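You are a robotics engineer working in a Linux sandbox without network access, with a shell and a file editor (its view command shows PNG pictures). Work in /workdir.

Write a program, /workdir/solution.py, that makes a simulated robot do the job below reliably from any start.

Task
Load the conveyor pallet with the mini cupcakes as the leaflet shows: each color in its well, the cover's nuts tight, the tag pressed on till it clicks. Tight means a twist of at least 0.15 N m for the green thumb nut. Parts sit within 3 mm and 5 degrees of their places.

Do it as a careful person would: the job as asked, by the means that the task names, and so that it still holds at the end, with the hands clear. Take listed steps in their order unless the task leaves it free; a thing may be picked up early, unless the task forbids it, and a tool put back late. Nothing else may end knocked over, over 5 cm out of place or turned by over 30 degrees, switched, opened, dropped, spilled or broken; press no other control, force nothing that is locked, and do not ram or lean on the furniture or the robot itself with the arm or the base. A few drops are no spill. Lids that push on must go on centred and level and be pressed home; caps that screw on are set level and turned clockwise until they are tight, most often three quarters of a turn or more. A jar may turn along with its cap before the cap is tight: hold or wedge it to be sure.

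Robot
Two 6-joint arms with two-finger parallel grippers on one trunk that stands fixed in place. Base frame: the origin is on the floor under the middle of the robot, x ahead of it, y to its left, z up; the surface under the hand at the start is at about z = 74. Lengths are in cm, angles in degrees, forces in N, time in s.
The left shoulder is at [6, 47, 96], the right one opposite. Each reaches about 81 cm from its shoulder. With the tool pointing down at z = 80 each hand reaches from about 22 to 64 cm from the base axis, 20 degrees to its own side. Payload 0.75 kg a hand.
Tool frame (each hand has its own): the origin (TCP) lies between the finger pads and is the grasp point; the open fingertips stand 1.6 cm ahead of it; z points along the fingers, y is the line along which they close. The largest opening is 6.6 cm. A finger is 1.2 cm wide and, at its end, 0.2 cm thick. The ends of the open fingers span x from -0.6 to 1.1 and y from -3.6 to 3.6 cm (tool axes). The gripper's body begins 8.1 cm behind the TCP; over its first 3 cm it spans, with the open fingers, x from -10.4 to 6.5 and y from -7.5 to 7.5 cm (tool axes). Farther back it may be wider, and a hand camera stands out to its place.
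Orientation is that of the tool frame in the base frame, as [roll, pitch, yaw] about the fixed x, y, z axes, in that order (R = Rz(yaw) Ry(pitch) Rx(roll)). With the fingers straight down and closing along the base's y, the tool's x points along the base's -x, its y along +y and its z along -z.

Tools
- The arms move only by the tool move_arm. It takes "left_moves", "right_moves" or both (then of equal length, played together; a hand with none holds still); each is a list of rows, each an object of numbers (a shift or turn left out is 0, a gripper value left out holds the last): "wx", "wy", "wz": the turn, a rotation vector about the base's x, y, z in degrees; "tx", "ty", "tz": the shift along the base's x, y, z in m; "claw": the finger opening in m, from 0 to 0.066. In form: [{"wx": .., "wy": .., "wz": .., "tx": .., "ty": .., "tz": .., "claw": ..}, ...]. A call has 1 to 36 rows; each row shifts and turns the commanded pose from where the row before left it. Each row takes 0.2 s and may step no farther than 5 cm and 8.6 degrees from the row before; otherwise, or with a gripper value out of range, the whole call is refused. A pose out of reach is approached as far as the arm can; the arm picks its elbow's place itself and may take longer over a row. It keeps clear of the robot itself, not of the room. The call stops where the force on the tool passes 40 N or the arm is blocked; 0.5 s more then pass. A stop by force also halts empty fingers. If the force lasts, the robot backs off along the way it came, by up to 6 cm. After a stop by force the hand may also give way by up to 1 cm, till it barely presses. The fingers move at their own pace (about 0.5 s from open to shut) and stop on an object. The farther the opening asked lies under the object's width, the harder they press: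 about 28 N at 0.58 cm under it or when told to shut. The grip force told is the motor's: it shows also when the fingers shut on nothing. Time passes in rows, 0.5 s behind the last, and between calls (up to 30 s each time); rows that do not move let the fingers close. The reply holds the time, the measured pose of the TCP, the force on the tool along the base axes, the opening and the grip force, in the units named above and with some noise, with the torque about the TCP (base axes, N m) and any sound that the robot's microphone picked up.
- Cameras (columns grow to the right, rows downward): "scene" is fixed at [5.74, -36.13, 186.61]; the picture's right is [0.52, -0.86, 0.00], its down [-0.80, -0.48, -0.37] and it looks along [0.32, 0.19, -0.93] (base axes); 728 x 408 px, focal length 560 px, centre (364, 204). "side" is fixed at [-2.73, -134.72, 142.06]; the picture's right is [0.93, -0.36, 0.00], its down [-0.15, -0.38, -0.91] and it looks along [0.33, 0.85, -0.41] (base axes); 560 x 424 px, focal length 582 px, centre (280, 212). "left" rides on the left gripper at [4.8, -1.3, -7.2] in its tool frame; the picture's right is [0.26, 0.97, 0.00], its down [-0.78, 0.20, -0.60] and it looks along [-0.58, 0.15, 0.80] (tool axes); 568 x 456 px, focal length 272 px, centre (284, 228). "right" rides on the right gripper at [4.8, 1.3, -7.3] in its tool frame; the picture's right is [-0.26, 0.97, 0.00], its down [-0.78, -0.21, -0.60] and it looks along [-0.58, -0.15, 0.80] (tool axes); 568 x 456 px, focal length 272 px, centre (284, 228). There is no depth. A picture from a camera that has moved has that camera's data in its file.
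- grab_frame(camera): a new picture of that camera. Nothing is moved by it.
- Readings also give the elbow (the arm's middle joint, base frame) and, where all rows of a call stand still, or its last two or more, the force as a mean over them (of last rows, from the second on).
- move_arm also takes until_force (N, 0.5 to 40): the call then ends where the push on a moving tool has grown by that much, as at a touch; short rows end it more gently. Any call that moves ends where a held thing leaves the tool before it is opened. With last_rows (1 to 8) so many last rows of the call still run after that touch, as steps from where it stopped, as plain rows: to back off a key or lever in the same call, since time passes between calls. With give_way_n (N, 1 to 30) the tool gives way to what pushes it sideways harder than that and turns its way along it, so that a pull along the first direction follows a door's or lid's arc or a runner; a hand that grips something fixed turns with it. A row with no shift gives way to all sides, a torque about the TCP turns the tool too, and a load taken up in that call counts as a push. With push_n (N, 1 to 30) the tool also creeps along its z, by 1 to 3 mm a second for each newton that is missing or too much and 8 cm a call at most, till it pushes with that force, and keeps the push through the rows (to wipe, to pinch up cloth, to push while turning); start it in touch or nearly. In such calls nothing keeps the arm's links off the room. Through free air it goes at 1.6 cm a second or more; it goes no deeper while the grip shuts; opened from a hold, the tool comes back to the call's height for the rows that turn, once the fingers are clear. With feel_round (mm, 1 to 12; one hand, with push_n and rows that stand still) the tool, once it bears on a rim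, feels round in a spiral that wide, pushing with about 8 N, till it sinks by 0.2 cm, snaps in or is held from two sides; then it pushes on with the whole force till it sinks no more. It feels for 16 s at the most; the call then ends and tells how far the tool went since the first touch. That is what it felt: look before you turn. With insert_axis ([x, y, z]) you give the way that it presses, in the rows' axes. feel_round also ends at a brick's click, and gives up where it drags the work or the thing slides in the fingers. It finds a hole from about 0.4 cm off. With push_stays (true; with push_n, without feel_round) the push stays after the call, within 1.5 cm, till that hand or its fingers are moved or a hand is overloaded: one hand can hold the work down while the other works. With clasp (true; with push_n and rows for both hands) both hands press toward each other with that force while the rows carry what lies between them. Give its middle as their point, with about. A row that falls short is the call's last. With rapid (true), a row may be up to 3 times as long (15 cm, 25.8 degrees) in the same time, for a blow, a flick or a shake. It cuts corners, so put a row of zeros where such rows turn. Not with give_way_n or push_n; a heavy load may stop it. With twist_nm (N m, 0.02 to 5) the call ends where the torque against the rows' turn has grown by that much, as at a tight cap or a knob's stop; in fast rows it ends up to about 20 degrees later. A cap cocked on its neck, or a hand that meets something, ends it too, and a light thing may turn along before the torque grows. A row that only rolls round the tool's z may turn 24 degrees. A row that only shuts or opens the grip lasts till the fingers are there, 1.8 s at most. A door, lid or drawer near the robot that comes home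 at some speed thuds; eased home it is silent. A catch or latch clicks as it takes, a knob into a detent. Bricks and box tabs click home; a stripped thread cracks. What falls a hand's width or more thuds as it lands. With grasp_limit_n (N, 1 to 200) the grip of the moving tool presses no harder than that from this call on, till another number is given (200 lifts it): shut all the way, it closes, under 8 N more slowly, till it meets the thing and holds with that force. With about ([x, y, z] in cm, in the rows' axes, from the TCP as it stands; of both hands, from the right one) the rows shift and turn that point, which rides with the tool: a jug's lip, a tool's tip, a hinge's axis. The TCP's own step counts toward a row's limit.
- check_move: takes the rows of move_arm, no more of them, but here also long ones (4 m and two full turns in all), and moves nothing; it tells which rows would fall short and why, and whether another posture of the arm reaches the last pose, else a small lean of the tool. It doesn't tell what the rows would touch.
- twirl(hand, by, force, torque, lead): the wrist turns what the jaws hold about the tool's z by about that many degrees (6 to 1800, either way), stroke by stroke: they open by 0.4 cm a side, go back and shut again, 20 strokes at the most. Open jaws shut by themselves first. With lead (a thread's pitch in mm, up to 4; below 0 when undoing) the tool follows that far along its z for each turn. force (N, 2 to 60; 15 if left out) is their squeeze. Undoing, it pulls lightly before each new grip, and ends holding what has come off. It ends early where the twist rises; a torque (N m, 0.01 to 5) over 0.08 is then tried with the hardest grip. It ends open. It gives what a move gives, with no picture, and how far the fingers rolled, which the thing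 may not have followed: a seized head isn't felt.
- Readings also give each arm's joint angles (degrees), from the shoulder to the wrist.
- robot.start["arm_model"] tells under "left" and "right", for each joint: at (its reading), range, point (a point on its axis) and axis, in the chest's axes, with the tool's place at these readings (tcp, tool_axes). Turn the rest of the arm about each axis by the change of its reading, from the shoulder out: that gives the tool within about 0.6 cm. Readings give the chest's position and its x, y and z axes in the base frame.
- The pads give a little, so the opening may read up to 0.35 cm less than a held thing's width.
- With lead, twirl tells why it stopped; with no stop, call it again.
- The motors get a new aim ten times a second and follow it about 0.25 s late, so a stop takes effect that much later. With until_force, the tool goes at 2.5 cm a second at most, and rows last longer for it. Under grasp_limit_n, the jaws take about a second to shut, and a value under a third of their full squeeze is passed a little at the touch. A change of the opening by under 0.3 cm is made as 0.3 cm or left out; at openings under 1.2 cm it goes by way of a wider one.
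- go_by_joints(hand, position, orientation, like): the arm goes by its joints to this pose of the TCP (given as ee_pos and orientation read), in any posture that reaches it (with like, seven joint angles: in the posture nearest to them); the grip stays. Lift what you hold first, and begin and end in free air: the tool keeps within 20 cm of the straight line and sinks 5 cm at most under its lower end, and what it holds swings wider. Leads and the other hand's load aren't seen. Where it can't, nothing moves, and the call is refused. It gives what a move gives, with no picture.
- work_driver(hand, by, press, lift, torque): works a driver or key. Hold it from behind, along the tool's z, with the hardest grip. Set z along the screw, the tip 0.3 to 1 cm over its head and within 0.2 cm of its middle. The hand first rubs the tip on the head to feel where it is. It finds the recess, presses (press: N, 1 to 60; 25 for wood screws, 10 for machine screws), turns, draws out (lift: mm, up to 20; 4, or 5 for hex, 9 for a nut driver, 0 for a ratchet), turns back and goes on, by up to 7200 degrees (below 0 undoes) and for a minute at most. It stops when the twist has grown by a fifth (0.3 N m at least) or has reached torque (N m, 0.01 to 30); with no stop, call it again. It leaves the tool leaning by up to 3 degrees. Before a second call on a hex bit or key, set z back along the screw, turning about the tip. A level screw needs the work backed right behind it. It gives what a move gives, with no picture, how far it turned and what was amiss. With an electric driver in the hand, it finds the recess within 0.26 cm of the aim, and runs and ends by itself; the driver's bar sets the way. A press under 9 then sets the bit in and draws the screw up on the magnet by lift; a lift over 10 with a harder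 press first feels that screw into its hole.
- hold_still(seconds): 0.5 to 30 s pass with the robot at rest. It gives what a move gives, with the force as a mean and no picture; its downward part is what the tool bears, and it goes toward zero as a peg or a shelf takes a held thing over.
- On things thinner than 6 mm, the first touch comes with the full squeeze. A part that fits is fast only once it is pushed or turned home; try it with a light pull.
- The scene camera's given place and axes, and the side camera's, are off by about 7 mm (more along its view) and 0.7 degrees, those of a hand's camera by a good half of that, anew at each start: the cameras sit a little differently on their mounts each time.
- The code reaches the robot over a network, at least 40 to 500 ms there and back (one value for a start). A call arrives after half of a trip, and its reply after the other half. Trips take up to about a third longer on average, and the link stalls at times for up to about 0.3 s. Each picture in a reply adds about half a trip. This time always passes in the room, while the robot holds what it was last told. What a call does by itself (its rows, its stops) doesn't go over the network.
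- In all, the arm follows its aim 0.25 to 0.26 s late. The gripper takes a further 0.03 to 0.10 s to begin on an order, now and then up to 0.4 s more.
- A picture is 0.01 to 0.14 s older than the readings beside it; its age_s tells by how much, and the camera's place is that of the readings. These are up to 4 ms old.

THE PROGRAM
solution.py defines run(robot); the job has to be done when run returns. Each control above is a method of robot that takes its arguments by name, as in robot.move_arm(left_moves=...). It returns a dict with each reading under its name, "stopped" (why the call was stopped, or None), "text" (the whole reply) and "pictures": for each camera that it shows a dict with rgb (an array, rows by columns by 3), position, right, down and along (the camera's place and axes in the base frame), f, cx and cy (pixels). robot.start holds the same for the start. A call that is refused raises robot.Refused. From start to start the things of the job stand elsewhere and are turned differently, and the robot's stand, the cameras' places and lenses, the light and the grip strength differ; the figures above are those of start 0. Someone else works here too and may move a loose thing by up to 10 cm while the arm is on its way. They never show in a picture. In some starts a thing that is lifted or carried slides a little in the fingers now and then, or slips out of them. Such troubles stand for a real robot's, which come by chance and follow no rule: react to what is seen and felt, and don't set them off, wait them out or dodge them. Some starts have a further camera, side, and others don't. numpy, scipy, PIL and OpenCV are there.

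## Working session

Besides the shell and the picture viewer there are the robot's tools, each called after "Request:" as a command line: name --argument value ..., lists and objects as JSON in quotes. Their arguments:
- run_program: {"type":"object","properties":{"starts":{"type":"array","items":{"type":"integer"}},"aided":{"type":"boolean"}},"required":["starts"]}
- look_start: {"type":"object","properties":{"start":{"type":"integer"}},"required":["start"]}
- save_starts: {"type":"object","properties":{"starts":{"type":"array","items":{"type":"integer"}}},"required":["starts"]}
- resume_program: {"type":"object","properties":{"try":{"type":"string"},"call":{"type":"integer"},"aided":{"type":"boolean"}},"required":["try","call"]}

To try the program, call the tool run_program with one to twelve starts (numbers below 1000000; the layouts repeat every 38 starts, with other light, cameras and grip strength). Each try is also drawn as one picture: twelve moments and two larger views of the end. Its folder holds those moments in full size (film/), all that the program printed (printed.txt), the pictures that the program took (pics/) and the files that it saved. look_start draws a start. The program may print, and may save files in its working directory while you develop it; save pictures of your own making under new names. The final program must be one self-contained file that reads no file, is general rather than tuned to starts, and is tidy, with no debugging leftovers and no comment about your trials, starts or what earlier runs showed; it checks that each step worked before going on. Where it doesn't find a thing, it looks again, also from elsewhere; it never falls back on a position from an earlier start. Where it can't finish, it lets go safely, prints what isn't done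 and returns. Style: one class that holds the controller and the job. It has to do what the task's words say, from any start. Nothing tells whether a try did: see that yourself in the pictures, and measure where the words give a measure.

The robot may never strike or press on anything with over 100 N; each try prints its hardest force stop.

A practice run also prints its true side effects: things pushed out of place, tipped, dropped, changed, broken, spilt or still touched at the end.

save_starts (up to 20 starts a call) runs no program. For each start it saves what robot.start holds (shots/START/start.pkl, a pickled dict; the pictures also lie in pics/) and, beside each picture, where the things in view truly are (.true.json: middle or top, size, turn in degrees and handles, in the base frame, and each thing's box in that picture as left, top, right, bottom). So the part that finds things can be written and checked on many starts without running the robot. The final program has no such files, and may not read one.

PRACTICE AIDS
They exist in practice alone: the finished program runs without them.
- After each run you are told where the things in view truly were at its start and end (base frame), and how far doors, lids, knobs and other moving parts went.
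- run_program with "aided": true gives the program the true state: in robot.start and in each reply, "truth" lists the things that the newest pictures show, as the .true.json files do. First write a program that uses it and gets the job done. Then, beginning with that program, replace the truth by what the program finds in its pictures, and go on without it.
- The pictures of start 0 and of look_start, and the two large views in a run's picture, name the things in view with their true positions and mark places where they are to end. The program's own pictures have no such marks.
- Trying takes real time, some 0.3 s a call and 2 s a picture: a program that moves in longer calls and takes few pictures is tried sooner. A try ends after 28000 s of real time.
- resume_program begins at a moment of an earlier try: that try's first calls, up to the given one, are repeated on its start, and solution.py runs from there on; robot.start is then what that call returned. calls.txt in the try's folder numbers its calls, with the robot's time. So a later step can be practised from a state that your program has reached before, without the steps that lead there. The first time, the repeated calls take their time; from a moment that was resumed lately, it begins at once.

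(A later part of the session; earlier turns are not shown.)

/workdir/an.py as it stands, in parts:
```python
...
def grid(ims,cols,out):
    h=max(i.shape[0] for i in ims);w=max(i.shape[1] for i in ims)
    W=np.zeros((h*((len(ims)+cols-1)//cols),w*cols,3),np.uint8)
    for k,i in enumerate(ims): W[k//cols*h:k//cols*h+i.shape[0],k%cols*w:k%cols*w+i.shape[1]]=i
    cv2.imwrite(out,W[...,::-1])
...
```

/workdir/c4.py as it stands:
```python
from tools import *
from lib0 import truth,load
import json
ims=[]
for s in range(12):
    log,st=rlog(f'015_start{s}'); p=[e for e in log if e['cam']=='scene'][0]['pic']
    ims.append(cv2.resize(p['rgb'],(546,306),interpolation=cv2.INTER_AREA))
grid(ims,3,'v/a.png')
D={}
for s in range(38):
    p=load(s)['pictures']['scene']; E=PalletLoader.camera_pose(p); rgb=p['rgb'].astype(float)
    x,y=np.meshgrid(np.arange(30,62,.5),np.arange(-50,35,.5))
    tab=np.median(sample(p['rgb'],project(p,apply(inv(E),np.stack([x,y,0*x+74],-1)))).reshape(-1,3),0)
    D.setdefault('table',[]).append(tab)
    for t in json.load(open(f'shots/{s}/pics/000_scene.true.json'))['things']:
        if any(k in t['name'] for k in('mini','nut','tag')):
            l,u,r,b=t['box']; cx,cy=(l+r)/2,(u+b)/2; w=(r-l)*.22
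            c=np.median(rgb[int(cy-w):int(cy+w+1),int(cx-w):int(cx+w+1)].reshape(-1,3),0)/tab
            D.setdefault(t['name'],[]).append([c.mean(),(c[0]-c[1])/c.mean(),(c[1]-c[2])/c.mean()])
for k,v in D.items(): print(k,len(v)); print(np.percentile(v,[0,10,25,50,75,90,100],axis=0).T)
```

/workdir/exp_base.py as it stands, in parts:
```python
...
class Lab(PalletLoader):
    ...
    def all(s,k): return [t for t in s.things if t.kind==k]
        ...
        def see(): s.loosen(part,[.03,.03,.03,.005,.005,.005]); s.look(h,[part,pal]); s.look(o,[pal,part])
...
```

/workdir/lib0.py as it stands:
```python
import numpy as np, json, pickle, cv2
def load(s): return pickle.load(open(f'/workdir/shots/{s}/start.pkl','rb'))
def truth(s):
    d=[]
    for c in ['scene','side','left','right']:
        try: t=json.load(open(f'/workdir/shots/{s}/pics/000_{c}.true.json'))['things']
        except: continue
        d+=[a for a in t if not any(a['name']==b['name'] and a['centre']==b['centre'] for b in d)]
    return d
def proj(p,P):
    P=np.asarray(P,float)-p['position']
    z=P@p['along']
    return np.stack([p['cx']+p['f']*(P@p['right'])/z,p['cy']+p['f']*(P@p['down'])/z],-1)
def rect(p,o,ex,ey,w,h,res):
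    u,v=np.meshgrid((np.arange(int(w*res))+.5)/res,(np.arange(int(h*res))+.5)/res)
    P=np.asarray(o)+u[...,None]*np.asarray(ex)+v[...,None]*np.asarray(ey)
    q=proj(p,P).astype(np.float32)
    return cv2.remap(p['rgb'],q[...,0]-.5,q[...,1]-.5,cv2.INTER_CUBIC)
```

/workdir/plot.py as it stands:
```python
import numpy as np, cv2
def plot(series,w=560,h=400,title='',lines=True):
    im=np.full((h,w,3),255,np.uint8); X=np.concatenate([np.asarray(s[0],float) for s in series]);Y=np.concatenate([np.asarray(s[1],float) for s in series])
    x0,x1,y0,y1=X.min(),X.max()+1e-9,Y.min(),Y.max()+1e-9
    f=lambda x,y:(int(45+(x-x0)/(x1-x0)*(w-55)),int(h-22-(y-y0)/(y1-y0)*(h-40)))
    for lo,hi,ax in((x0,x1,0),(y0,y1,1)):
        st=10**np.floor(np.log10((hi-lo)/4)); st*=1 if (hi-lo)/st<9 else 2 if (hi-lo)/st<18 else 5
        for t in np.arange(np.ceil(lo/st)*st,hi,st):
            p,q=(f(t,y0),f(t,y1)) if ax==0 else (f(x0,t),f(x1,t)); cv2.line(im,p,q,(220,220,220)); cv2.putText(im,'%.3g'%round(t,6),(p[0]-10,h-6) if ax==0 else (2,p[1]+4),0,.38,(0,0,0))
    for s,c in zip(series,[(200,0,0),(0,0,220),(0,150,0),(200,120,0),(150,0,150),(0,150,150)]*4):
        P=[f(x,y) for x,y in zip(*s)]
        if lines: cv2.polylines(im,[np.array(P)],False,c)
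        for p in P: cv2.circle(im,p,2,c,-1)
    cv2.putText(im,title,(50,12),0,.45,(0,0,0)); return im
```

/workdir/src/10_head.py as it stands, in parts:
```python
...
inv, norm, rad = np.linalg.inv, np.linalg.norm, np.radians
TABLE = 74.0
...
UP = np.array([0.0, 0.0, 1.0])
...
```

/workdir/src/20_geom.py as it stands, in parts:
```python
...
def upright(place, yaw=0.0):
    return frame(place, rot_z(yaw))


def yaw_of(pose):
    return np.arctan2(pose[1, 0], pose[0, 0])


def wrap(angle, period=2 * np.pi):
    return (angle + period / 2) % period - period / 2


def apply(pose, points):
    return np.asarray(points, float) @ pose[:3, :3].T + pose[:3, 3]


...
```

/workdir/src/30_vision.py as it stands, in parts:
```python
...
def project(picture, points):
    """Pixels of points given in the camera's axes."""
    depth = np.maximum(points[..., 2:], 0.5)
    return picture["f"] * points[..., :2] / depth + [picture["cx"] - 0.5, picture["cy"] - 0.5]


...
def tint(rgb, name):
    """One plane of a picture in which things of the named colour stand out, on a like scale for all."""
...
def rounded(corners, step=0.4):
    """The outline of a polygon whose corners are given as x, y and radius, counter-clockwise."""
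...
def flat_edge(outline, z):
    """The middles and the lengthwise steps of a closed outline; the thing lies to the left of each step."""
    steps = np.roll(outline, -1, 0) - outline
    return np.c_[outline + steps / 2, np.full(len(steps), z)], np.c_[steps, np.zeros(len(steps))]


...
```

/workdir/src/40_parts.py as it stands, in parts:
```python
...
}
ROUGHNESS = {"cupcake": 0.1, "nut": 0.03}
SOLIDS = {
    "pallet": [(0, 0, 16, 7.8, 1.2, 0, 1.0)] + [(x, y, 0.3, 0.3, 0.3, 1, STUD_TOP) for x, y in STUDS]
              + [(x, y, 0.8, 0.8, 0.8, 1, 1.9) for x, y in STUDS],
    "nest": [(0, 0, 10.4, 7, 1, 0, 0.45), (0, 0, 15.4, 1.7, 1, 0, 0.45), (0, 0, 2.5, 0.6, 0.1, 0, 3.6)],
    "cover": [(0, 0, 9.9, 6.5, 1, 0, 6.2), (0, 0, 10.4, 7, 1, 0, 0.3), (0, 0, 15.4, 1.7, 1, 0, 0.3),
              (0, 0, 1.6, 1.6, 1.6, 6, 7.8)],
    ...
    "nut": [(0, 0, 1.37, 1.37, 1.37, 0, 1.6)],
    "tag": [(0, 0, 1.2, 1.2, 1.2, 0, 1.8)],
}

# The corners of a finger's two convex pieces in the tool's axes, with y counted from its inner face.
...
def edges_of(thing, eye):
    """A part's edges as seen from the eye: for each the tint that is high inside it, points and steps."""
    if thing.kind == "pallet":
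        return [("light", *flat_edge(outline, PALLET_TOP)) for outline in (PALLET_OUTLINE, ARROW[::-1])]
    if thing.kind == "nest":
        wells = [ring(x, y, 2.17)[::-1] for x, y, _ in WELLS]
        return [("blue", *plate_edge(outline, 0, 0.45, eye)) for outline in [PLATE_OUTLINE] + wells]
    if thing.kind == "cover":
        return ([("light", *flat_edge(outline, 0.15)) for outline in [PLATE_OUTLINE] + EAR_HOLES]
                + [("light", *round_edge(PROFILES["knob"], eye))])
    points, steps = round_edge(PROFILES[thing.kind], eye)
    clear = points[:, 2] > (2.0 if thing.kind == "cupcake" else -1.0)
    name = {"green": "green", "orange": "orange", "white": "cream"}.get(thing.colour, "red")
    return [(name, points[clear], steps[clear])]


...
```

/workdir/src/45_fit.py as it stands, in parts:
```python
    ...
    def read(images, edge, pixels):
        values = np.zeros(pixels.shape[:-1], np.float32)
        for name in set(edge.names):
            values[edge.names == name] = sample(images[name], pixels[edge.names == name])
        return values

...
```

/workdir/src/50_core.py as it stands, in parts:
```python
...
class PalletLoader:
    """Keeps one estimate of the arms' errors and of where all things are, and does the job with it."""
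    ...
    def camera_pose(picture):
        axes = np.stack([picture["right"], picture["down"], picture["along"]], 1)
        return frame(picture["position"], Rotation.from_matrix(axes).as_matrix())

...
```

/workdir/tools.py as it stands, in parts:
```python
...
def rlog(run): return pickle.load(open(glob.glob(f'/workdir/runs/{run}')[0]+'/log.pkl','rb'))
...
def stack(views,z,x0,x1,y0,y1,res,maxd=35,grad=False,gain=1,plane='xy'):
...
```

View /workdir/v/a.png

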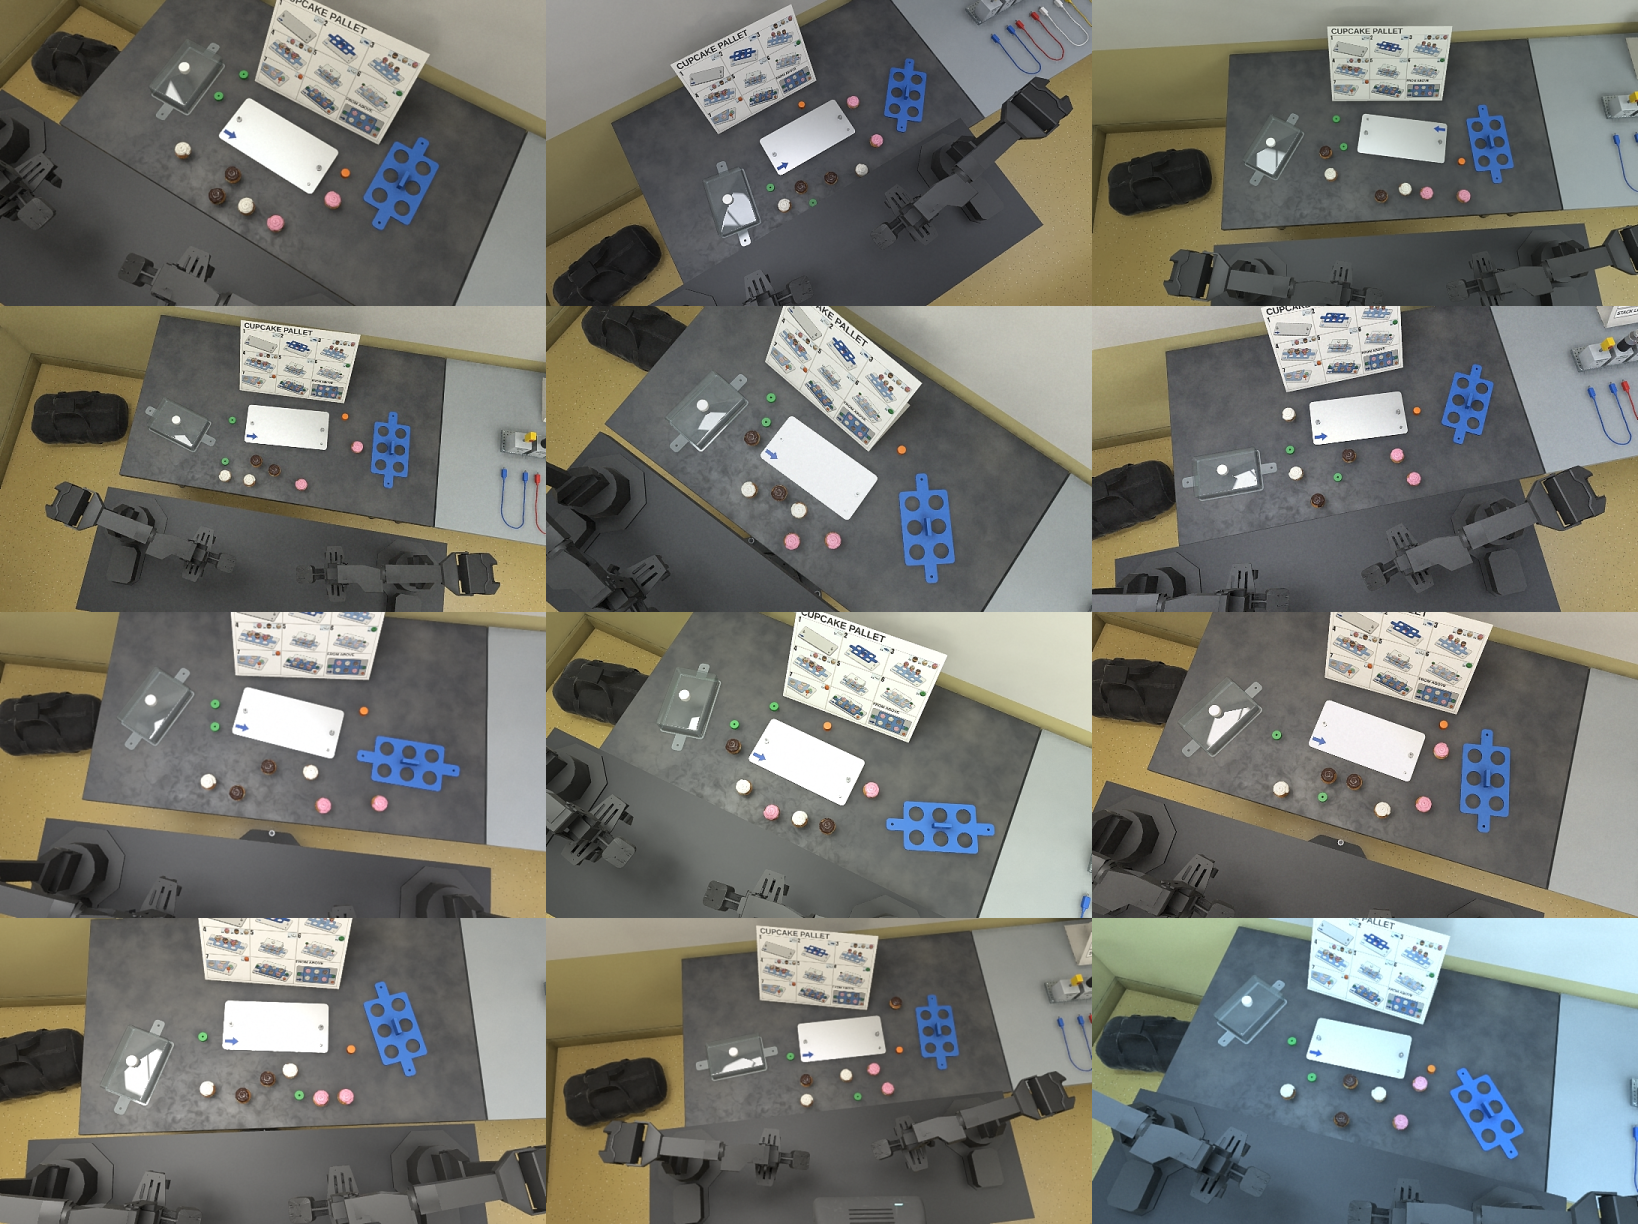

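```bash
cd /workdir; sed -i "s/if any(k in t\['name'\] for k in('mini','nut','tag')):/if 'box' in t and any(k in t['name'] for k in('mini','nut','tag')):/" c4.py; python c4.py
```

```text
table 38
[[ 66.    72.7   79.25  84.5  100.   109.6  121.  ]
 [ 67.    74.    81.    87.5  104.   113.6  123.  ]
 [ 66.    74.1   82.25  89.   107.5  116.   126.  ]]
pink mini cupcake 70
[[ 0.9   1.7   1.83  1.98  2.13  2.26  2.41]
 [ 0.22  0.34  0.39  0.41  0.43  0.44  0.47]
 [-0.13 -0.1  -0.1  -0.09 -0.08 -0.07  0.14]]
white mini cupcake 75
[[ 1.51  2.    2.24  2.39  2.52  2.64  2.96]
 [ 0.02  0.03  0.04  0.05  0.06  0.07  0.15]
 [-0.02  0.04  0.06  0.08  0.08  0.09  0.14]]
brown mini cupcake 76
[[0.49 0.64 0.68 0.72 0.76 0.8  1.08]
 [0.04 0.21 0.24 0.25 0.27 0.29 0.34]
 [0.02 0.06 0.07 0.08 0.09 0.1  0.16]]
green thumb nut 76
[[ 0.8   1.25  1.32  1.36  1.4   1.43  1.53]
 [-0.74 -0.72 -0.66 -0.6  -0.55 -0.5  -0.41]
 [ 0.42  0.48  0.51  0.57  0.62  0.66  0.68]]
orange tag 31
[[1.35 1.5  1.55 1.66 1.73 1.77 1.85]
 [0.38 0.55 0.64 0.7  0.77 0.81 0.82]
 [0.33 0.38 0.43 0.48 0.52 0.53 0.58]]
```

```bash
cd /workdir; python - <<'E'
p='src/40_parts.py'; t=open(p).read()
t=t.replace('''ROUGHNESS = {"cupcake": 0.1, "nut": 0.03}
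''','''ROUGHNESS = {"cupcake": 0.1, "nut": 0.03, "leaflet": 0.15}
COLOURS = {                       # against the table: brightness, red over green, green over blue
    "pink": (2.1, 0.41, -0.09), "white": (2.5, 0.05, 0.08), "brown": (0.78, 0.25, 0.08),
    "green": (1.45, -0.6, 0.57), "orange": (1.75, 0.7, 0.48),
}
LEAFLET_SLOPE = 0.51              # its frame lies in the middle of its foot, and it leans back along y
''')
t=t.replace('''    "tag": [(0, 0, 1.2, 1.2, 1.2, 0, 1.8)],
''','''    "tag": [(0, 0, 1.2, 1.2, 1.2, 0, 1.8)],
    "leaflet": [(0, LEAFLET_SLOPE * z + 4, 21, 4, 0, 0, z + 3) for z in range(0, 27, 3)],
''')
t=t.replace('''    if thing.kind == "nest":
        wells''','''    if thing.kind == "leaflet":
        points, steps = flat_edge(rounded([(-21, 0, 0), (21, 0, 0), (21, 8, 0), (-21, 8, 0)]), 0.0)
        points[:, 2], steps[:, 2] = points[:, 1] / LEAFLET_SLOPE, steps[:, 1] / LEAFLET_SLOPE
        return [("light", points[points[:, 1] < 7.9], steps[points[:, 1] < 7.9])]
    if thing.kind == "nest":
        wells''')
open(p,'w').write(t)
E
cat > src/47_find.py <<'E'


# ---------------------------------------------------------------- finding things on the table

CELL = 0.5
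GRID = np.stack(np.meshgrid(np.arange(5, 95, CELL), np.arange(-85, 75, CELL), indexing="ij"), -1)


def top_view(picture, eye, image, z):
    """The image as it falls on a plane so high over the table; zero where the camera doesn't see."""
    pixels = project(picture, apply(inv(eye), np.dstack([GRID, np.full(GRID.shape[:2], TABLE + z)])))
    return cv2.remap(image.astype(np.float32), *np.moveaxis(pixels, -1, 0).astype(np.float32), cv2.INTER_LINEAR)


def cover_up(mask, picture, pose, solids):
    """Marks in the mask what the solids hide; the pose is theirs in the camera's axes."""
    for x, y, half_x, half_y, _, low, high in solids:
        corners = apply(pose, [(x + i * (half_x + 0.5), y + j * (half_y + 0.5), z)
                               for i in (-1, 1) for j in (-1, 1) for z in (low, high)])
        cv2.fillConvexPoly(mask, cv2.convexHull(project(picture, corners).round().astype(np.int32)), 1)


def find_by_outline(picture, eye, mask, thing):
    """The pose on the table at which a large part's outline matches best, or None."""
    layers, whole = [], 0.0
    for name, points, steps in edges_of(thing, 1000 * UP):
        levels = 2.5 * np.round(points[:, 2] / 2.5) if np.ptp(points[:, 2]) > 2 else 0 * points[:, 2] + points[0, 2]
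        for z in set(levels):
            plane = cv2.GaussianBlur(top_view(picture, eye, tint(picture["rgb"], name), z), (0, 0), 0.8)
            seen = cv2.erode(top_view(picture, eye, 1 - mask, z), np.ones((5, 5))) > 0.99
            rise = np.array(np.gradient(plane)).transpose(1, 2, 0) @ [1, 1j]
            layers.append((np.fft.fft2(seen * rise / np.maximum(np.abs(rise), 0.012)),
                           points[levels == z, :2] @ [1, 1j], steps[levels == z, :2] @ [1j, -1]))
        whole += norm(steps[:, :2], axis=1).sum()
    best = (0.35 * whole, None)
    for yaw in rad(np.arange(*{"pallet": (0, 360), "leaflet": (-135, -45)}.get(thing.kind, (0, 180)), 3)):
        spectrum = 0
        for rises, places, inward in layers:
            places, pattern = places * np.exp(1j * yaw) / CELL, np.zeros(GRID.shape[:2], complex)
            np.add.at(pattern, (places.real.round().astype(int), places.imag.round().astype(int)), inward)
            spectrum = spectrum + rises * np.fft.fft2(pattern * np.exp(1j * yaw)).conj()
        score = np.fft.ifft2(spectrum).real
        if score.max() > best[0]:
            best = (score.max(), upright([*GRID[np.unravel_index(score.argmax(), score.shape)], TABLE], yaw))
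    find_by_outline.score = best[0] / whole
    return best[1]


def find_by_colour(picture, eye, mask, thing):
    """The places on the table of round patches of a small part's colour and size, the best first."""
    rgb = cv2.GaussianBlur(picture["rgb"].astype(np.float32), (0, 0), 0.7) + 1
    near = (np.abs(GRID - (45, -8)) < (20, 45)).all(-1) & (top_view(picture, eye, 1 - mask, 0) > 0.99)
    table = top_view(picture, eye, rgb, 0)[near]
    if len(table) < 500:
        return []
    rgb /= np.median(table[np.argsort(table.sum(1))[len(table) // 5:len(table) // 2]], 0)
    level, (bright, *hue) = rgb.mean(2), COLOURS[thing.colour]
    stray = norm(-np.diff(rgb, axis=2) / level[..., None] - hue, axis=2) / (0.07 + 0.2 * norm(hue))
    likeness = np.exp(-0.5 * (stray ** 2 + (np.log(level / bright) / 0.35) ** 2)) * (1 - mask)
    radius, z = {"cupcake": (2.0, 3.8), "nut": (1.3, 1.2), "tag": (1.2, 1.3)}[thing.kind]
    away = CELL * norm(np.mgrid[-8:9, -8:9], axis=0)
    disc, around = away < 0.85 * radius, np.abs(away - radius - 1.1) < 0.4
    score = cv2.filter2D(top_view(picture, eye, likeness, z), -1, disc / disc.sum() - 1.5 * around / around.sum())
    places = []
    find_by_colour.scores = []
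    while score.max() > 0.25 and len(places) < 6:
        distance = norm(GRID - GRID[np.unravel_index(score.argmax(), score.shape)], axis=2)
        find_by_colour.scores.append(score.max())
        weight = np.maximum(score - 0.6 * score.max(), 0) * (distance < radius)
        places.append(np.r_[(GRID * weight[..., None]).sum((0, 1)) / weight.sum(), TABLE])
        score[distance < 1.6 * radius] = 0
    return places
E
cat > c5.py <<'E'
from tools import *
from lib0 import truth,load
import time
NS=SimpleNamespace
NAME={'nest':'nest','pallet':'conveyor','leaflet':'leaflet','cover':'cover'}
def test(p,T,label,eye=None,mask=None):
    eye=PalletLoader.camera_pose(p) if eye is None else eye; mask=np.zeros(p['rgb'].shape[:2],np.uint8) if mask is None else mask; out=label; t0=time.time()
    for k in NAME:
        P=find_by_outline(p,eye,mask,NS(kind=k,colour=None)); t=[t for t in T if NAME[k] in t['name']]
        if P is None: out+=' %s NONE'%k; continue
        cover_up(mask,p,inv(eye)@P,SOLIDS[k]); c=apply(P,[0,9.65*(k=='leaflet'),0])
        out+=' %s %.2f'%(k[0],find_by_outline.score)+(' (%.1f,%d)'%(norm(c[:2]-t[0]['centre'][:2]),np.degrees(wrap(yaw_of(P)-rad(t[0]['yaw']),2*np.pi if k=='pallet' else np.pi))) if t else ' (?)')
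    for k,c in [('cupcake','pink'),('cupcake','white'),('cupcake','brown'),('nut','green'),('tag','orange')]:
        ps=find_by_colour(p,eye,mask,NS(kind=k,colour=c)); t=np.array([t['centre'][:2] for t in T if c in t['name']])
        out+=' |'+c[0]+' '+' '.join('%.2f%s'%(s,'' if norm(t-q[:2],axis=1).min()<4 else 'X') for q,s in zip(ps,find_by_colour.scores))
    print(out,'%.1fs'%(time.time()-t0))
if __name__=='__main__':
    for s in range(12):
        log,st=rlog(f'015_start{s}'); test([e for e in log if e['cam']=='scene'][0]['pic'],truth(s),str(s))
E
python c5.py
```

```text
0 n 0.99 (0.6,1) p 0.97 (0.4,-1) l 0.98 (1.2,-1) c 0.69 (0.6,0) |p 0.96 0.95 |w 0.85 0.85 |b 0.63 0.61 |g 0.83 0.70 |o 0.85 1.2s
1 n 0.98 (1.1,-1) p 0.97 (1.1,0) l 0.98 (1.0,0) c 0.71 (1.4,0) |p 0.93 0.93 |w 0.90 0.83 0.31X 0.29X |b 0.65 0.62 |g 0.78 0.57 |o 0.88 1.2s
2 n 0.99 (1.1,0) p 0.97 (1.6,2) l 0.99 (?) c 0.81 (1.5,0) |p 0.97 0.97 |w 0.92 0.91 |b 0.61 0.52 |g 0.85 0.75 |o 0.88 1.2s
3 n 0.99 (1.5,-2) p 0.96 (1.3,0) l 0.98 (?) c 0.74 (1.2,0) |p 0.94 0.94 |w 0.85 0.84 |b 0.61 0.60 |g 0.83 0.65 |o 0.84 1.2s
4 n 0.99 (0.6,0) p 0.96 (1.6,0) l 0.97 (1.4,0) c 0.78 (1.6,0) |p 0.91 0.88 |w 0.84 0.78 0.27X |b 0.70 0.69 |g 0.86 0.72 |o 0.83 1.2s
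5 n 0.98 (0.9,0) p 0.96 (0.7,0) l 0.98 (?) c 0.54 (3.2,-2) |p 0.96 0.92 |w 0.90 0.89 0.52X 0.37X 0.36X 0.35X |b 0.64 0.58 |g 0.84 0.75 |o 0.85 1.3s
6 n 0.99 (2.4,0) p 0.97 (2.2,0) l 0.98 (?) c 0.81 (1.9,0) |p 0.87 0.85 |w 0.69 0.69 |b 0.65 0.65 |g 0.89 0.87 |o 0.77 1.2s
7 n 0.99 (0.7,2) p 0.97 (1.1,0) l 0.98 (0.5,0) c 0.75 (1.6,1) |p 0.67 0.54 |w 0.46 0.40 |b 0.67 0.65 |g 0.84 0.82 |o 0.38 1.3s
8 n 0.99 (0.5,-2) p 0.96 (0.4,-1) l 0.98 (?) c 0.70 (0.9,0) |p 0.83 0.76 |w 0.68 0.63 |b 0.68 0.60 |g 0.76 0.59 |o 0.69 1.2s
9 n 0.98 (1.6,-1) p 0.97 (1.8,0) l 0.98 (1.6,0) c 0.76 (1.3,-1) |p 0.65 0.59 |w 0.46 0.40 |b 0.63 0.60 |g 0.85 0.79 |o 0.58 1.2s
10 n 0.98 (0.1,0) p 0.97 (0.0,0) l 0.98 (0.1,0) c 0.81 (0.3,0) |p 0.94 0.92 |w 0.82 0.74 0.28X 0.26X 0.26X |b 0.58 0.44 |g 0.88 0.82 |o 0.86 1.2s
11 n 0.99 (1.1,-1) p 0.96 (1.3,-2) l 0.99 (?) c 0.84 (1.5,-1) |p 0.97 0.91 |w 0.63 0.58 0.54X 0.33X 0.28X 0.27X |b 0.71 0.67 |g 0.88 0.83 |o 0.92 1.3s
```

```bash
cd /workdir; python - <<'E'
p='src/40_parts.py'; t=open(p).read()
i=t.index('COLOURS = {'); j=t.index('LEAFLET_SLOPE =')
t=t[:i]+'''COLOURS = {                       # against the table: least and most brightness, red over green, green over blue
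    "pink": (1.6, 9.0, 0.38, -0.09), "white": (1.9, 9.0, 0.04, 0.06), "brown": (0.6, 0.95, 0.25, 0.08),
    "green": (1.1, 2.0, -0.6, 0.57), "orange": (1.3, 3.0, 0.62, 0.48),
}
'''+t[j:]; open(p,'w').write(t)
p='src/47_find.py'; t=open(p).read()
t=t.replace("level, (bright, *hue) =","level, (least, most, *hue) =").replace("(np.log(level / bright) / 0.35)","(np.log(level / np.clip(level, least, most)) / 0.2)"); open(p,'w').write(t)
E
python c5.py; cat > c6.py <<'E'
from tools import *
ims=[]
for s in (5,11,0,8):
    log,st=rlog(f'015_start{s}'); p=[e for e in log if e['cam']=='scene'][0]['pic']; eye=PalletLoader.camera_pose(p); mask=np.zeros(p['rgb'].shape[:2],np.uint8); im=cv2.resize(p['rgb'],None,fx=1.3,fy=1.3)
    for k in ('nest','pallet','leaflet','cover'):
        t=SimpleNamespace(kind=k,colour=None); P=find_by_outline(p,eye,mask,t); cover_up(mask,p,inv(eye)@P,SOLIDS[k])
        for _,pts,_ in edges_of(t,apply(inv(P),eye[:3,3])):
            for u in project(p,apply(inv(eye)@P,pts))[::2]: cv2.circle(im,tuple(int(x) for x in (u+.5)*1.3),0,(255,0,0))
    for q in find_by_colour(p,eye,mask,SimpleNamespace(kind='cupcake',colour='white')): cv2.circle(im,tuple(int(x*1.3) for x in project(p,apply(inv(eye),q+4*UP))),12,(0,255,0))
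    ims.append(im)
grid(ims,2,'v/a.png')
E
python c6.py
```

```text
0 n 0.99 (0.6,1) p 0.97 (0.4,-1) l 0.98 (1.2,-1) c 0.69 (0.6,0) |p 0.99 0.98 |w 0.94 0.93 0.42X 0.38X |b 0.66 0.65 |g 0.85 0.74 |o 0.85 1.2s
1 n 0.98 (1.1,-1) p 0.97 (1.1,0) l 0.98 (1.0,0) c 0.71 (1.4,0) |p 0.98 0.97 |w 0.96 0.90 0.45X 0.43X 0.34X 0.30X |b 0.69 0.67 |g 0.82 0.59 |o 0.84 1.2s
2 n 0.99 (1.1,0) p 0.97 (1.6,2) l 0.99 (?) c 0.81 (1.5,0) |p 0.98 0.98 |w 0.98 0.97 |b 0.65 0.58 |g 0.88 0.79 |o 0.83 1.2s
3 n 0.99 (1.5,-2) p 0.96 (1.3,0) l 0.98 (?) c 0.74 (1.2,0) |p 0.99 0.98 |w 0.94 0.92 |b 0.64 0.64 |g 0.87 0.68 |o 0.86 1.2s
4 n 0.99 (0.6,0) p 0.96 (1.6,0) l 0.97 (1.4,0) c 0.78 (1.6,0) |p 0.97 0.95 |w 0.95 0.88 0.39X 0.32X |b 0.75 0.72 |g 0.90 0.75 |o 0.93 1.2s
5 n 0.98 (0.9,0) p 0.96 (0.7,0) l 0.98 (?) c 0.54 (3.2,-2) |p 0.99 0.97 |w 0.96 0.94 0.57X 0.57X 0.44X 0.44X |b 0.68 0.66 |g 0.88 0.77 |o 0.88 1.3s
6 n 0.99 (2.4,0) p 0.97 (2.2,0) l 0.98 (?) c 0.81 (1.9,0) |p 0.94 0.92 |w 0.81 0.81 |b 0.71 0.67 |g 0.92 0.91 |o 0.92 1.2s
7 n 0.99 (0.7,2) p 0.97 (1.1,0) l 0.98 (0.5,0) c 0.75 (1.6,1) |p 0.80 0.63 |w 0.62 0.56 0.35X |b 0.75 0.68 |g 0.86 0.86 |o 0.53 1.2s
8 n 0.99 (0.5,-2) p 0.96 (0.4,-1) l 0.98 (?) c 0.70 (0.9,0) |p 0.91 0.85 |w 0.84 0.78 |b 0.72 0.65 |g 0.83 0.61 |o 0.84 1.3s
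9 n 0.98 (1.6,-1) p 0.97 (1.8,0) l 0.98 (1.6,0) c 0.76 (1.3,-1) |p 0.76 0.71 |w 0.63 0.54 |b 0.65 0.65 |g 0.86 0.80 |o 0.78 1.2s
10 n 0.98 (0.1,0) p 0.97 (0.0,0) l 0.98 (0.1,0) c 0.81 (0.3,0) |p 0.98 0.98 |w 0.94 0.86 0.48X 0.39X 0.38X 0.37X |b 0.60 0.54 |g 0.90 0.87 |o 0.92 1.2s
11 n 0.99 (1.1,-1) p 0.96 (1.3,-2) l 0.99 (?) c 0.84 (1.5,-1) |p 0.98 0.96 |w 0.66X 0.49 0.44 0.38X 0.32X 0.31X |b 0.74 0.71 |g 0.91 0.86 |o 0.94 1.2s
```

View /workdir/v/a.png

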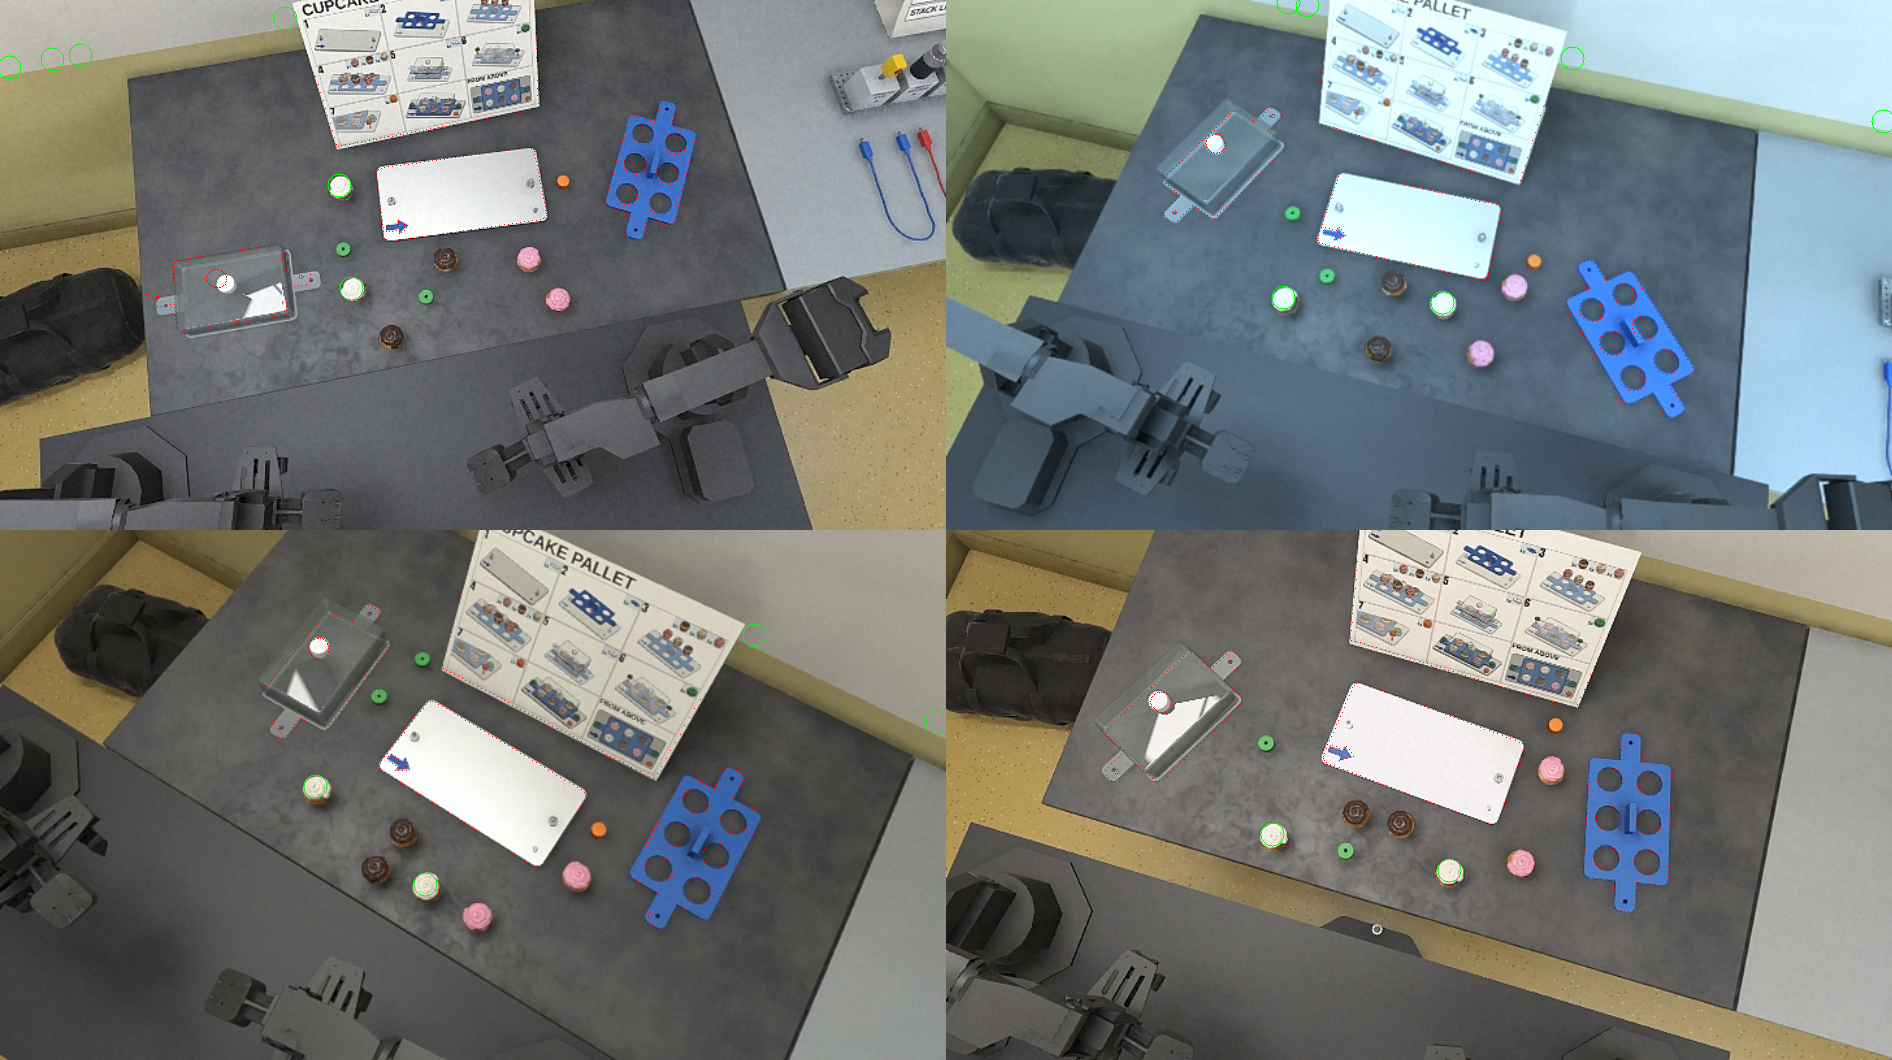

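```bash
cd /workdir; python - <<'E'
p='src/47_find.py'; t=open(p).read()
t=t.replace('''        levels = 2.5''','''        if thing.kind == "cover":           # its ears and its knob show best
            steps = steps * np.where((np.abs(points[:, :1]) > 11) | (points[:, 2:] > 5), 3, 1)
        levels = 2.5''')
t=t.replace("/ (0.07 + 0.2 * norm(hue))","/ (0.03 + 0.05 * least + 0.2 * norm(hue))")
t=t.replace("    places = []\n","    score[(np.abs(GRID - (45, -5)) > (32, 65)).any(-1)] = 0\n    places = []\n")
open(p,'w').write(t)
E
python c5.py | cut -c40-; cat > c7.py <<'E'
from c5 import *
for s in range(12,38): test(load(s)['pictures']['scene'],truth(s),str(s))
E
python c7.py
```

```text
 (1.2,-1) c 0.79 (0.6,0) |p 0.99 0.97 |w 0.96 0.95 |b 0.68 0.68 |g 0.86 0.75 |o 0.86 1.2s
 (1.0,0) c 0.77 (1.4,0) |p 0.98 0.97 |w 0.98 0.90 |b 0.71 0.70 |g 0.83 0.62 |o 0.86 1.2s
(?) c 0.87 (1.5,0) |p 0.98 0.98 |w 0.99 0.98 |b 0.68 0.62 |g 0.88 0.80 |o 0.84 1.0s
 (?) c 0.81 (1.2,0) |p 0.99 0.99 |w 0.95 0.93 |b 0.68 0.67 |g 0.88 0.71 |o 0.88 1.0s
(1.4,0) c 0.84 (1.6,0) |p 0.98 0.96 |w 0.97 0.89 0.41X |b 0.77 0.74 |g 0.90 0.76 |o 0.94 1.0s
(?) c 0.64 (0.8,1) |p 0.99 0.98 |w 0.98 0.95 |b 0.71 0.67 |g 0.89 0.79 |o 0.89 1.0s
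(?) c 0.86 (1.9,0) |p 0.95 0.94 |w 0.92 0.89 |b 0.71 0.69 |g 0.92 0.92 |o 0.93 1.0s
(0.5,0) c 0.82 (1.6,1) |p 0.84 0.74 |w 0.82 0.73 0.32X |b 0.77 0.71 |g 0.87 0.86 |o 0.58 1.0s
8 (?) c 0.77 (0.8,0) |p 0.94 0.90 |w 0.93 0.86 |b 0.75 0.67 |g 0.84 0.63 |o 0.86 1.1s
 (1.6,0) c 0.79 (1.3,-1) |p 0.83 0.79 |w 0.83 0.74 |b 0.68 0.66 |g 0.87 0.82 |o 0.81 1.2s
 (0.1,0) c 0.85 (0.3,0) |p 0.99 0.98 |w 0.97 0.89 0.33X |b 0.62 0.56 |g 0.91 0.87 |o 0.93 0.28X 1.2s
99 (?) c 0.85 (1.5,-1) |p 0.98 0.97 |w 0.75 0.73 0.28X |b 0.77 0.74 |g 0.92 0.86 |o 0.94 1.2s
12 n 0.99 (0.5,0) p 0.97 (0.7,-1) l 0.96 (?) c 0.88 (0.8,0) |p 0.98 0.96 |w 0.98 0.97 |b 0.70 0.65 |g 0.79 0.76 |o 0.81 1.2s
13 n 0.98 (1.8,0) p 0.71 (1.4,-1) l 0.98 (1.1,-1) c 0.55 (1.6,1) |p 0.97 0.55 |w 0.91 |b 0.70 0.67 |g 0.79 0.76 |o 0.84 1.2s
14 n 0.61 (0.8,-1) p 0.78 (0.4,0) l 0.93 (?) c 0.49 (0.9,0) |p 0.98 0.91 |w 0.90 0.88 |b 0.69 0.68 |g 0.88 0.86 |o 0.86 1.2s
15 n 0.63 (2.9,0) p 0.72 (2.2,-1) l 0.98 (?) c 0.85 (2.1,0) |p 0.98 0.92 |w 0.96 0.96 0.38X |b 0.72 0.66 |g 0.85 0.72 |o 0.93 1.2s
16 n 0.83 (4.4,1) p 0.74 (3.5,-2) l 0.93 (?) c 0.57 (2.3,4) |p 0.97 0.45X |w 0.98 0.98 |b 0.67 0.62 |g 0.80 0.77 |o  1.2s
17 n 0.55 (2.0,1) p 0.84 (2.5,2) l 0.76 (46.3,0) c 0.49 (42.7,72) |p  |w 0.99 0.55X 0.54X 0.53X 0.47X 0.44X |b 0.62 |g 0.86 0.81 |o  1.2s
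18 n 0.98 (1.2,0) p 0.87 (1.5,0) l 0.99 (?) c 0.46 (46.9,49) |p 0.98 |w 0.99 0.98 0.66X 0.42X 0.30X |b 0.68 0.40 |g 0.89 0.87 |o 0.87 1.2s
19 n 0.80 (2.6,-2) p 0.76 (2.7,-1) l 0.98 (2.4,0) c 0.50 (2.4,2) |p 0.97 0.52 |w 0.97 0.96 |b 0.62 0.61 |g 0.83 0.81 |o 0.57 1.3s
20 n 0.93 (1.7,0) p 0.74 (1.8,0) l 0.99 (?) c 0.46 (71.3,85) |p 0.94 |w 0.99 0.94 0.56X 0.40X |b 0.66 0.65 |g 0.77 0.74 |o 0.51 0.25X 1.3s
21 n 0.98 (1.5,2) p 0.75 (1.2,0) l 0.99 (?) c 0.61 (1.0,-1) |p 0.96 0.96 |w 0.99 0.98 |b 0.71 0.67 |g 0.86 0.84 |o 0.27X 1.2s
22 n 0.72 (1.3,1) p 0.63 (0.4,0) l 0.97 (?) c 0.41 (91.1,47) |p 0.99 0.62 |w 0.97 0.44 0.41X 0.39X 0.39X |b 0.68 0.64 |g 0.89 0.84 |o 0.85 1.3s
23 n 0.98 (1.7,0) p 0.71 (1.1,0) l 0.97 (?) c 0.67 (1.7,1) |p 0.94 0.76 |w 0.94 0.25X |b 0.73 0.71 |g 0.86 0.77 |o 0.89 1.2s
24 n 0.89 (2.1,0) p 0.76 (1.0,0) l 0.98 (1.0,0) c 0.74 (0.9,0) |p 0.52 |w 0.99 0.89 |b 0.76 0.71 |g 0.85 0.39 |o 0.88 1.3s
25 n 0.91 (1.7,0) p 0.73 (1.1,0) l 0.98 (?) c 0.42 (32.6,24) |p 0.97 0.60 |w 0.95 0.94 0.46X 0.33X 0.30X |b 0.73 0.70 |g 0.87 0.64 |o  1.2s
26 n 0.98 (4.1,0) p 0.81 (3.0,0) l 0.98 (?) c 0.48 (3.5,2) |p 0.98 0.77 |w 0.98 0.97 |b 0.71 0.68 |g 0.91 0.84 |o 0.87 1.3s
27 n 0.99 (1.3,0) p 0.75 (1.4,0) l 0.98 (?) c 0.80 (1.7,0) |p 0.62 0.54 |w 0.96 0.96 0.34X |b 0.67 0.63 |g 0.86 0.81 |o 0.93 1.3s
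28 n 0.98 (0.3,0) p 0.54 (0.7,-1) l 0.92 (?) c 0.64 (1.1,1) |p 0.99 0.98 |w 0.98 0.98 0.26X |b 0.64 0.58 |g 0.82 0.78 |o 0.85 1.3s
29 n 0.62 (0.4,2) p 0.66 (0.6,2) l 0.92 (?) c 0.76 (0.6,-1) |p 0.96 0.96 |w 0.98 0.98 |b 0.66 0.57 |g 0.91 0.77 |o 0.85 1.3s
30 n 0.98 (0.4,0) p 0.97 (0.7,0) l 0.92 (?) c 0.81 (0.7,0) |p 0.98 0.97 |w 0.98 0.97 |b 0.64 0.61 |g 0.92 0.65 |o 0.50 1.3s
31 n 0.98 (2.0,2) p 0.64 (1.9,0) l 0.96 (?) c 0.46 (39.3,84) |p 0.97 |w 0.97 0.94 0.58X 0.45X |b 0.73 0.63 |g 0.86 0.78 |o 0.78 1.3s
32 n 0.99 (1.8,-1) p 0.96 (1.3,-2) l 0.95 (?) c 0.77 (0.6,-1) |p 0.97 0.83 |w 0.97 0.44 |b 0.70 0.54 |g 0.82 0.80 |o 0.86 1.3s
33 n 0.51 (0.2,-1) p 0.97 (0.7,0) l 0.97 (?) c 0.56 (0.8,-4) |p 0.97 0.97 |w 0.99 0.98 0.38X |b 0.71 0.68 |g 0.86 0.76 |o 0.84 1.3s
34 n 0.98 (0.7,0) p 0.94 (1.0,0) l 0.97 (?) c 0.62 (1.5,-2) |p 0.74 |w 0.87 0.64 0.28X |b 0.72 0.68 |g 0.88 0.84 |o 0.79 1.2s
35 n 0.98 (2.1,1) p 0.75 (2.9,3) l 0.97 (2.8,0) c 0.53 (2.5,1) |p 0.96 0.95 |w 0.88 0.85 |b 0.73 0.64 |g 0.85 0.79 |o 0.79 1.2s
36 n 0.61 (0.5,1) p 0.91 (0.5,0) l 0.98 (1.2,0) c 0.53 (0.5,0) |p 0.97 0.95 |w 0.98 0.94 0.36X 0.26X |b 0.71 0.69 |g 0.79 0.78 |o 0.86 1.3s
37 n 0.81 (1.3,-1) p 0.82 (1.1,0) l 0.96 (1.2,-1) c 0.53 (0.7,-1) |p 0.75 |w 0.96 0.91 |b 0.71 0.71 |g 0.81 0.76 |o 0.53 1.2s
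```

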